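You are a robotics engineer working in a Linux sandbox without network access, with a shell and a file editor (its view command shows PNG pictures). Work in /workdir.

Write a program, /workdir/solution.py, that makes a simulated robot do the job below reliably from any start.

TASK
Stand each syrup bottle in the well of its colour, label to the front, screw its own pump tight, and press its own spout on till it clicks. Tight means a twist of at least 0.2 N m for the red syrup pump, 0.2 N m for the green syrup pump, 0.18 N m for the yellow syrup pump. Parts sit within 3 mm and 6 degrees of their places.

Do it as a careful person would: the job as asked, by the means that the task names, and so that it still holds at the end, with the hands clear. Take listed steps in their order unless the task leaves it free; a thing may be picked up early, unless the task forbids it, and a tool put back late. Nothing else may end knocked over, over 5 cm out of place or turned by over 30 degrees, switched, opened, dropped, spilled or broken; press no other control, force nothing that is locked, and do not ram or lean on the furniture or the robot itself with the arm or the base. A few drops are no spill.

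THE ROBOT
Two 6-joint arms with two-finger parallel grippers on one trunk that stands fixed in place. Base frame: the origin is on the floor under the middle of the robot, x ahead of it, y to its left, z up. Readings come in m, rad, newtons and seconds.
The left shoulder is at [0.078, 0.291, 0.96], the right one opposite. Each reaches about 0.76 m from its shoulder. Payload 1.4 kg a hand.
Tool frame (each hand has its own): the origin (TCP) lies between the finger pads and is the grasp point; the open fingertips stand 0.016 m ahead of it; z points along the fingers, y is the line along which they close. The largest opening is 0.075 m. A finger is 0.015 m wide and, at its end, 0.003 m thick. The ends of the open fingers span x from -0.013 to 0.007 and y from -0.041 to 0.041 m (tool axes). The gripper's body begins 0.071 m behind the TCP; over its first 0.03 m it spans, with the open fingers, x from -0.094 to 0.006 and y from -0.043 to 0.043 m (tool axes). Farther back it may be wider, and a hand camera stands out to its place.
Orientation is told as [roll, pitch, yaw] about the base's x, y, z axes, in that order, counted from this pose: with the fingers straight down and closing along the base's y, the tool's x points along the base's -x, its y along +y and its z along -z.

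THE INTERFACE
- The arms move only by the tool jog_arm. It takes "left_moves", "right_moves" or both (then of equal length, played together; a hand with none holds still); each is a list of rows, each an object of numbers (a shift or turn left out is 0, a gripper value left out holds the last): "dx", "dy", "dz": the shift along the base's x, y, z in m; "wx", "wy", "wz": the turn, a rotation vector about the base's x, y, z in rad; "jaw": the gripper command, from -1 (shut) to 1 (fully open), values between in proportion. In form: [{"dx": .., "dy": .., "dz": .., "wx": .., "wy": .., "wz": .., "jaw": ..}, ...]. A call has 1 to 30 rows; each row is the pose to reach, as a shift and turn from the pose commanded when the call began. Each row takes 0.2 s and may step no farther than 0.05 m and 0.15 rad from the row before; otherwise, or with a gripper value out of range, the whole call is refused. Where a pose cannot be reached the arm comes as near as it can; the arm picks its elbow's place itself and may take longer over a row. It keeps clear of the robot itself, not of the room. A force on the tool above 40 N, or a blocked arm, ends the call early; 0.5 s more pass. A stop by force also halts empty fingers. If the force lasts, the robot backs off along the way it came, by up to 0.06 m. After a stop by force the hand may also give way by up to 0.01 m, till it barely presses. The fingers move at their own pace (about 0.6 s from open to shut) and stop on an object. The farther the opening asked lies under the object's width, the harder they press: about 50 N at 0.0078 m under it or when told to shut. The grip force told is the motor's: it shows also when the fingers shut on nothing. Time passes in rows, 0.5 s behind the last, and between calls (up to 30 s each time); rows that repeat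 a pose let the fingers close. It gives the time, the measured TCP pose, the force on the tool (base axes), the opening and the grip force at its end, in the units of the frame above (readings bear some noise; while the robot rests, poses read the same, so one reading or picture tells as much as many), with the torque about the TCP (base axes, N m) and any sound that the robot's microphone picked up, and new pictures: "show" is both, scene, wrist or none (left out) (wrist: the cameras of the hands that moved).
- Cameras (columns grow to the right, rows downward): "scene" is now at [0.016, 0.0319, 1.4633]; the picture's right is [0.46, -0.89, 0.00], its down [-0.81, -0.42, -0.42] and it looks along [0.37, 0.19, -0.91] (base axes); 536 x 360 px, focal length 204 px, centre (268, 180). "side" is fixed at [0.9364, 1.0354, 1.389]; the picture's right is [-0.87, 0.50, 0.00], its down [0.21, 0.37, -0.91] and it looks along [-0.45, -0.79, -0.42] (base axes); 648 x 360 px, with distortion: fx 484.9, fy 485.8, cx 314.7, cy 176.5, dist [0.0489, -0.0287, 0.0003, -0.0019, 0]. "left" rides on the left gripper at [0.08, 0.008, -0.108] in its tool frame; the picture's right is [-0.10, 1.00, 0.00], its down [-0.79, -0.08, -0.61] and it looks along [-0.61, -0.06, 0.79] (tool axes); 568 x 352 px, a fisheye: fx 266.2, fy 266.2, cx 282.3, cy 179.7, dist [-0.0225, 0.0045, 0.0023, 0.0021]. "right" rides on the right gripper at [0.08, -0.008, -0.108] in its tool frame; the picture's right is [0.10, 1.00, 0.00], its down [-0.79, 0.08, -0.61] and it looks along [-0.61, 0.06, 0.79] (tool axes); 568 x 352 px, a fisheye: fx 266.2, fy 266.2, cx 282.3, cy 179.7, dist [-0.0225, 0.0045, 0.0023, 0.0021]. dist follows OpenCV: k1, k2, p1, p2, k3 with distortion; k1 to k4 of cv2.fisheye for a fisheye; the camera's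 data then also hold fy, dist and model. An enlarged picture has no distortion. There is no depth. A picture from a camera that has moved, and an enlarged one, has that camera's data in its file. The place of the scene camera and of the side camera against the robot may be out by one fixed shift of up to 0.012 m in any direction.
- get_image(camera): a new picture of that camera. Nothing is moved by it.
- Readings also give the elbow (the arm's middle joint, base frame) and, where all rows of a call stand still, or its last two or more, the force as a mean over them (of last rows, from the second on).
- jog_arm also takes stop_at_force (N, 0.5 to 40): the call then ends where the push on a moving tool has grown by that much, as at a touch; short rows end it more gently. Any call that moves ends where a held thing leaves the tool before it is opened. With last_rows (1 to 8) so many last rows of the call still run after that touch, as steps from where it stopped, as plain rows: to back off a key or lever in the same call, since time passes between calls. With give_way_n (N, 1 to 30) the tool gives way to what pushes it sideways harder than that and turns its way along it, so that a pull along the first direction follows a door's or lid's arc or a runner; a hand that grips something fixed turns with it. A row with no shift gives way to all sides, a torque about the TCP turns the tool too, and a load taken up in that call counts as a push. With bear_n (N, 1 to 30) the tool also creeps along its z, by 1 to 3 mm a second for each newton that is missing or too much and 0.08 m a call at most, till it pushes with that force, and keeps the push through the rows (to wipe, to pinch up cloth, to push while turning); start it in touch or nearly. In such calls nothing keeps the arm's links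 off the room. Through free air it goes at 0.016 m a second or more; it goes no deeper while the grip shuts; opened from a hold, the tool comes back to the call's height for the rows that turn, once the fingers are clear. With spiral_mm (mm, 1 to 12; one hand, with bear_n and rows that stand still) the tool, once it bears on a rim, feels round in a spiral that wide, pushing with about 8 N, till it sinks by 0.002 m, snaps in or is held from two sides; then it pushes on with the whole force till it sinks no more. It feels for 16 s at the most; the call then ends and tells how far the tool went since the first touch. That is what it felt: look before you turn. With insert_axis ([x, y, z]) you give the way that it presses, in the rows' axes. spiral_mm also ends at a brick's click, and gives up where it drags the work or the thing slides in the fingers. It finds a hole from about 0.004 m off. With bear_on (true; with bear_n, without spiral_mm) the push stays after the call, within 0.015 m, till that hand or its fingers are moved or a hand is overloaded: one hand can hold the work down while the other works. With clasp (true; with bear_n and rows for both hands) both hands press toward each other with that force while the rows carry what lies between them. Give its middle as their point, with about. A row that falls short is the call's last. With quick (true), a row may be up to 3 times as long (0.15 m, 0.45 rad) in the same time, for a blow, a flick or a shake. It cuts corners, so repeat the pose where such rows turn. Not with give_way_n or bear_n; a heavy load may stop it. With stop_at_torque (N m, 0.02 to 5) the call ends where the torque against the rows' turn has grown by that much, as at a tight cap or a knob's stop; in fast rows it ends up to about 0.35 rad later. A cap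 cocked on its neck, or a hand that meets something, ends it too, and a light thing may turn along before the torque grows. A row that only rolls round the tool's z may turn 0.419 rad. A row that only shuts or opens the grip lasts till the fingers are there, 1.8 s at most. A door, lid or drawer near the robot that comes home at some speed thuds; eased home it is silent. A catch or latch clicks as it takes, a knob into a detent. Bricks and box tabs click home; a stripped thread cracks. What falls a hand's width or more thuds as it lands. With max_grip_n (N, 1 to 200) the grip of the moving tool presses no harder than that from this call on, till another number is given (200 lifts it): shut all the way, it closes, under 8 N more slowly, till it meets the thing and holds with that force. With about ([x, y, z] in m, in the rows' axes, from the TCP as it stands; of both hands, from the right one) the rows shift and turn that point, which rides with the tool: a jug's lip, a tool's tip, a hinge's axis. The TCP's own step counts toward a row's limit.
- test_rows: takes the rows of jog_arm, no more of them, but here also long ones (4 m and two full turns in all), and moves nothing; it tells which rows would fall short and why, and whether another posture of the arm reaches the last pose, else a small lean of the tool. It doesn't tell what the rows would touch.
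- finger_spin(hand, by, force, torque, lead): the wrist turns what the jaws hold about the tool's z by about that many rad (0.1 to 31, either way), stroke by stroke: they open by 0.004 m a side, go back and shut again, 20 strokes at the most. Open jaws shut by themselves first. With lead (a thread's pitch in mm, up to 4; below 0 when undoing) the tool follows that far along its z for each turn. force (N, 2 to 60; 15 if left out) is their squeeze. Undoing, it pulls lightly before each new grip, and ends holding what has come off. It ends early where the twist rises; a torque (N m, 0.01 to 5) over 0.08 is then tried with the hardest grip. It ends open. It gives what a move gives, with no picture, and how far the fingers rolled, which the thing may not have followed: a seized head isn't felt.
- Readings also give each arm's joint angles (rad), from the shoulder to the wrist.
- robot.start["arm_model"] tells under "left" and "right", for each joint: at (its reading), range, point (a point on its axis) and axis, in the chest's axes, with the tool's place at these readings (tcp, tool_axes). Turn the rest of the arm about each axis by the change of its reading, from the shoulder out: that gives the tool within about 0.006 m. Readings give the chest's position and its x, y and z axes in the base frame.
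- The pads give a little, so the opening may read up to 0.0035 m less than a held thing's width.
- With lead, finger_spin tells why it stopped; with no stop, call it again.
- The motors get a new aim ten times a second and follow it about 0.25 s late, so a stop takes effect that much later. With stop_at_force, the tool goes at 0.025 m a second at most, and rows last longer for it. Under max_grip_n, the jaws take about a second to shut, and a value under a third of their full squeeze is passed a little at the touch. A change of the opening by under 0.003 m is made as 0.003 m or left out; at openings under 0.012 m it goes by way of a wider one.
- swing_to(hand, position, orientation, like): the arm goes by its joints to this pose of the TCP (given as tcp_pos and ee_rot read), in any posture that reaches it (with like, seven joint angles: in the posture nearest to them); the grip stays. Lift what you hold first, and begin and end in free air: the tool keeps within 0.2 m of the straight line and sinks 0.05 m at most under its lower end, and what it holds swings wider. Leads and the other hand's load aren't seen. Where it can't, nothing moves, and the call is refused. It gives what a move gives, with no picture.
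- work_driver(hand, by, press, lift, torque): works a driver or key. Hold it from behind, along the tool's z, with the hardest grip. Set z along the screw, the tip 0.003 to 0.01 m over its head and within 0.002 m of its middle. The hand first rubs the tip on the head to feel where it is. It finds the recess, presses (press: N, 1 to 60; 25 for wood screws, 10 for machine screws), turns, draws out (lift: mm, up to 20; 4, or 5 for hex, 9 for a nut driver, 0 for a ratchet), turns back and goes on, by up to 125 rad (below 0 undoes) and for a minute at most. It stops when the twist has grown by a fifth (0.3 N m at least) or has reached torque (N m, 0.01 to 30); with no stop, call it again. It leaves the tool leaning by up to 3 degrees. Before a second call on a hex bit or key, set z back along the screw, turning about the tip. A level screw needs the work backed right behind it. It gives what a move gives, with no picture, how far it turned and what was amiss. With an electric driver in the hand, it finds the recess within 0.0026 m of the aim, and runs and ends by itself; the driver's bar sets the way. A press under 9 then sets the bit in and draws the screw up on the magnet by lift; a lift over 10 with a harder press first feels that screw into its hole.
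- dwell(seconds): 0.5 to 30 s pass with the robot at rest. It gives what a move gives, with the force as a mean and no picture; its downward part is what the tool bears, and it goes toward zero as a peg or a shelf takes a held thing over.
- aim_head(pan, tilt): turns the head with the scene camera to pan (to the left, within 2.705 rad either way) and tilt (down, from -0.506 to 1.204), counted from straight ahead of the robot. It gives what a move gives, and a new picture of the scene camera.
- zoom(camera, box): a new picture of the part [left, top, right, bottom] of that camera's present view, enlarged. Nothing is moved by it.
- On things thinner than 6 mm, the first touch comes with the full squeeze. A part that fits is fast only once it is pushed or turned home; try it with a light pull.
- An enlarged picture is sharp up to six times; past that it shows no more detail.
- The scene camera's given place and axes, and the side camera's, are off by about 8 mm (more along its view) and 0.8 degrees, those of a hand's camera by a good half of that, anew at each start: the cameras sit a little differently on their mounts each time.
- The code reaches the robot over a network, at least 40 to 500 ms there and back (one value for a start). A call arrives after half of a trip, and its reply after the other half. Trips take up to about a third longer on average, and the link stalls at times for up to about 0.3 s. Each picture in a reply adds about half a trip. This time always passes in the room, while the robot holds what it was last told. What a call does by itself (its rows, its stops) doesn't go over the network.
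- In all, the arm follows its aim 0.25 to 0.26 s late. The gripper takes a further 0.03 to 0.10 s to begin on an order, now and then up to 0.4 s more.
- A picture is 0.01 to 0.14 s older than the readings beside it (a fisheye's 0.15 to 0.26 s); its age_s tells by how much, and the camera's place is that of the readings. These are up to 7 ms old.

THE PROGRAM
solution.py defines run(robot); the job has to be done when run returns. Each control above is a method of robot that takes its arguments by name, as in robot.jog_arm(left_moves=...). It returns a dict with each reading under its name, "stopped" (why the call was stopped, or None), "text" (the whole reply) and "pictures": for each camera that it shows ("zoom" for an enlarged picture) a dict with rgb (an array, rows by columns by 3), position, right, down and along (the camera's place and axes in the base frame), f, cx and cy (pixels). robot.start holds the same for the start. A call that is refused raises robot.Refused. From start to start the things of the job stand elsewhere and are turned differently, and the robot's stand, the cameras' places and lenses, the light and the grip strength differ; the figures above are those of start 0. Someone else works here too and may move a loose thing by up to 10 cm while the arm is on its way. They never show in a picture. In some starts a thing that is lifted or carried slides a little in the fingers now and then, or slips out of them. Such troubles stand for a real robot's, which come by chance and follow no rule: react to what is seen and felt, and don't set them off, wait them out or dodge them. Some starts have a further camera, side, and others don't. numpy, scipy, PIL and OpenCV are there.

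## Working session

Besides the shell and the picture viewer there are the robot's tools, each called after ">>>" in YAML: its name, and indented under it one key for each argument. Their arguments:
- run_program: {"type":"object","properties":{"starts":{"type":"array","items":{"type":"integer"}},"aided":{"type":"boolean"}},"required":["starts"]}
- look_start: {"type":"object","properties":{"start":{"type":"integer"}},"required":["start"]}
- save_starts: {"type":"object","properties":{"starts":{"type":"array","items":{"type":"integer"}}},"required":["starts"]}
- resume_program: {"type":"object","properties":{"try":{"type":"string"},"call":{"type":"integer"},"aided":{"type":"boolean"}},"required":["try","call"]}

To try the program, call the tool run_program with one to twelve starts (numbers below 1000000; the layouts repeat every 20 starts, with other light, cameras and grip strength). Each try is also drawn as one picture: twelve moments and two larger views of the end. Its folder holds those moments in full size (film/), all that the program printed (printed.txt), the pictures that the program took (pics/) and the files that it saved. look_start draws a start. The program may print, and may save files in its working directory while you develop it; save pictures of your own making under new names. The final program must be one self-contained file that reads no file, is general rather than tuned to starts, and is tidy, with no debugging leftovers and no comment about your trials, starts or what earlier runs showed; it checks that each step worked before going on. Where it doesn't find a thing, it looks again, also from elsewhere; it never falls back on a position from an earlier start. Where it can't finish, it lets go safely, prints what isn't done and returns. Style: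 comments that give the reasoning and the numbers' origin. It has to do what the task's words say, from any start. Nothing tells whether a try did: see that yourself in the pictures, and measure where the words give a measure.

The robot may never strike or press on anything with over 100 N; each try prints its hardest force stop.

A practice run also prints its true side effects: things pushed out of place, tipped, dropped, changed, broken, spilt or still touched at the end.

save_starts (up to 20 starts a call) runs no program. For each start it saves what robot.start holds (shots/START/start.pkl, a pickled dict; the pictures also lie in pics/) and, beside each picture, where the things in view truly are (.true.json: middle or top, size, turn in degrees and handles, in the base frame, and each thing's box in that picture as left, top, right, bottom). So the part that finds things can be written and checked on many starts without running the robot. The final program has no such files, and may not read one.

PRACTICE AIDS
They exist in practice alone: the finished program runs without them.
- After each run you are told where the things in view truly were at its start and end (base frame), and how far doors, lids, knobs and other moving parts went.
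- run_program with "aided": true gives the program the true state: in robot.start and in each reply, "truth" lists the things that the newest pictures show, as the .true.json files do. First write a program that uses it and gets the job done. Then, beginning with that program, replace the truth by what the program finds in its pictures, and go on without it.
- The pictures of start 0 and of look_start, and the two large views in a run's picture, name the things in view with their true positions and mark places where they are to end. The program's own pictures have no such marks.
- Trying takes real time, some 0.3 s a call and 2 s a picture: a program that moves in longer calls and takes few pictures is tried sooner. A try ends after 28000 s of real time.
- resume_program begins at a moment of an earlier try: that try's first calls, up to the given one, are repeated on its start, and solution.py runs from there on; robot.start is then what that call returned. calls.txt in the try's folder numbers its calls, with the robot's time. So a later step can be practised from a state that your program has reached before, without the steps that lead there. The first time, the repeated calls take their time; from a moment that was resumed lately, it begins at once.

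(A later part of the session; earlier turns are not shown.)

View /workdir/tmp/c.png

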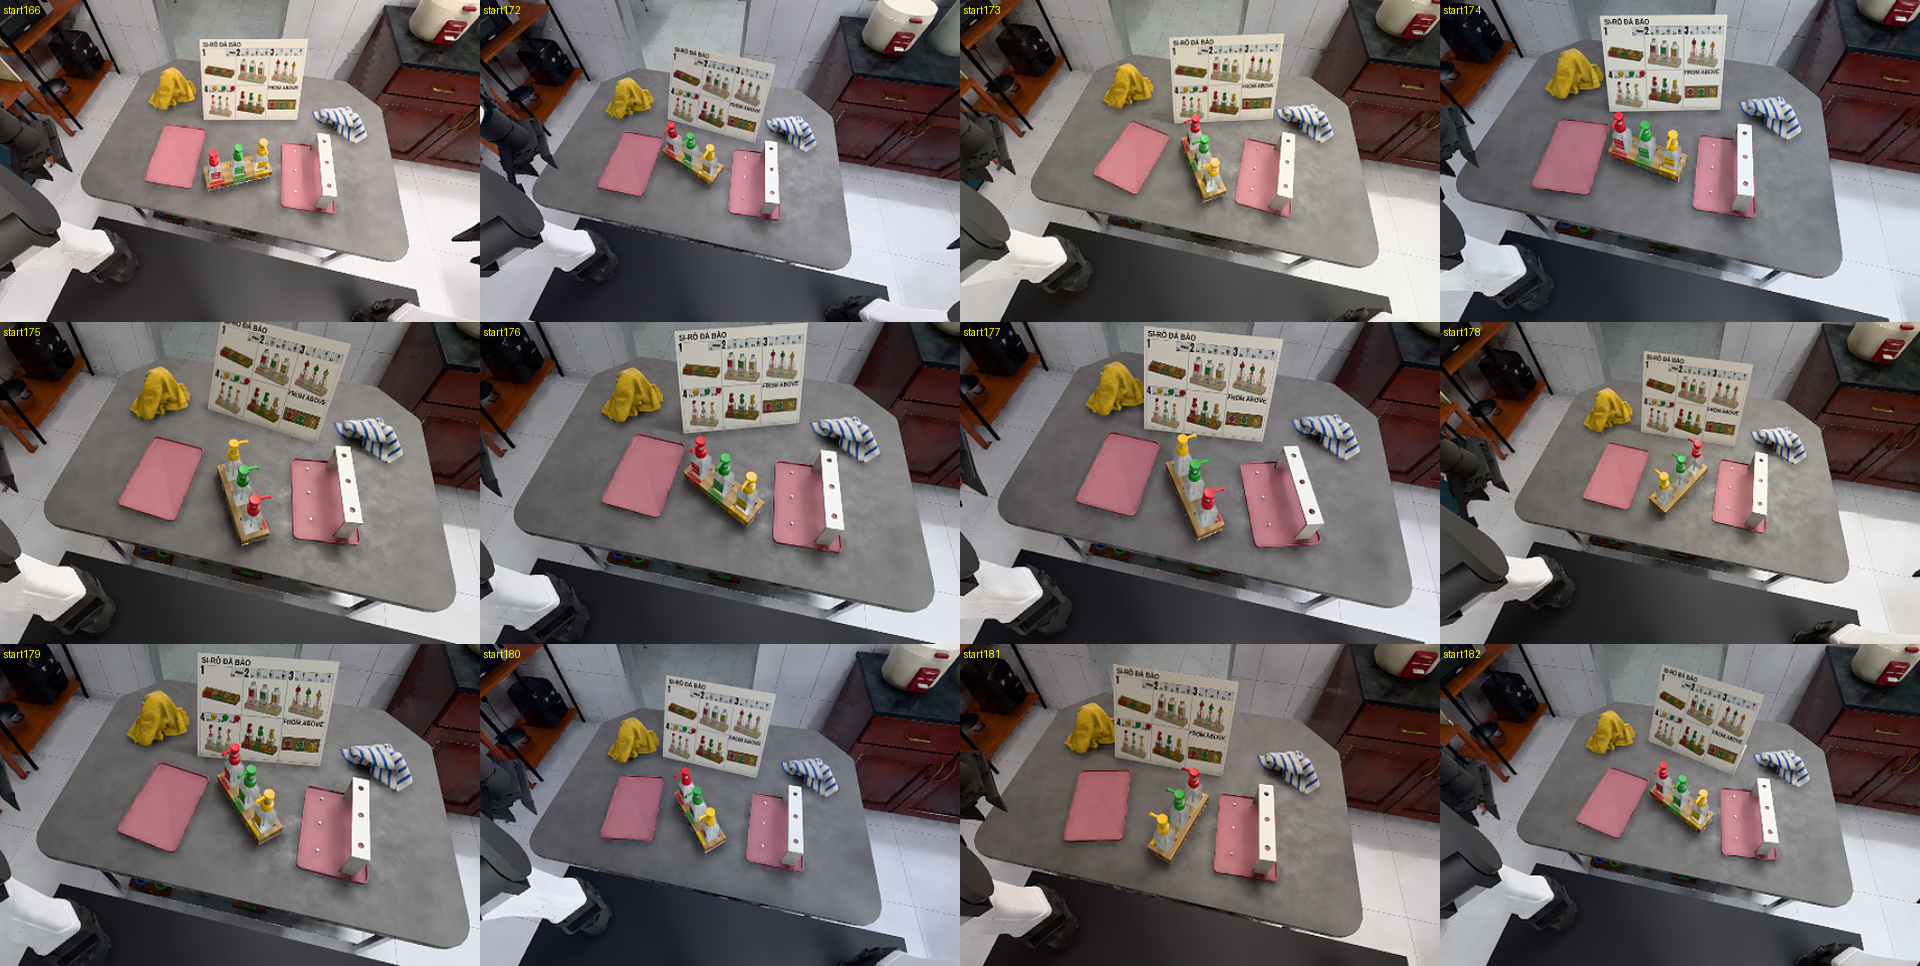

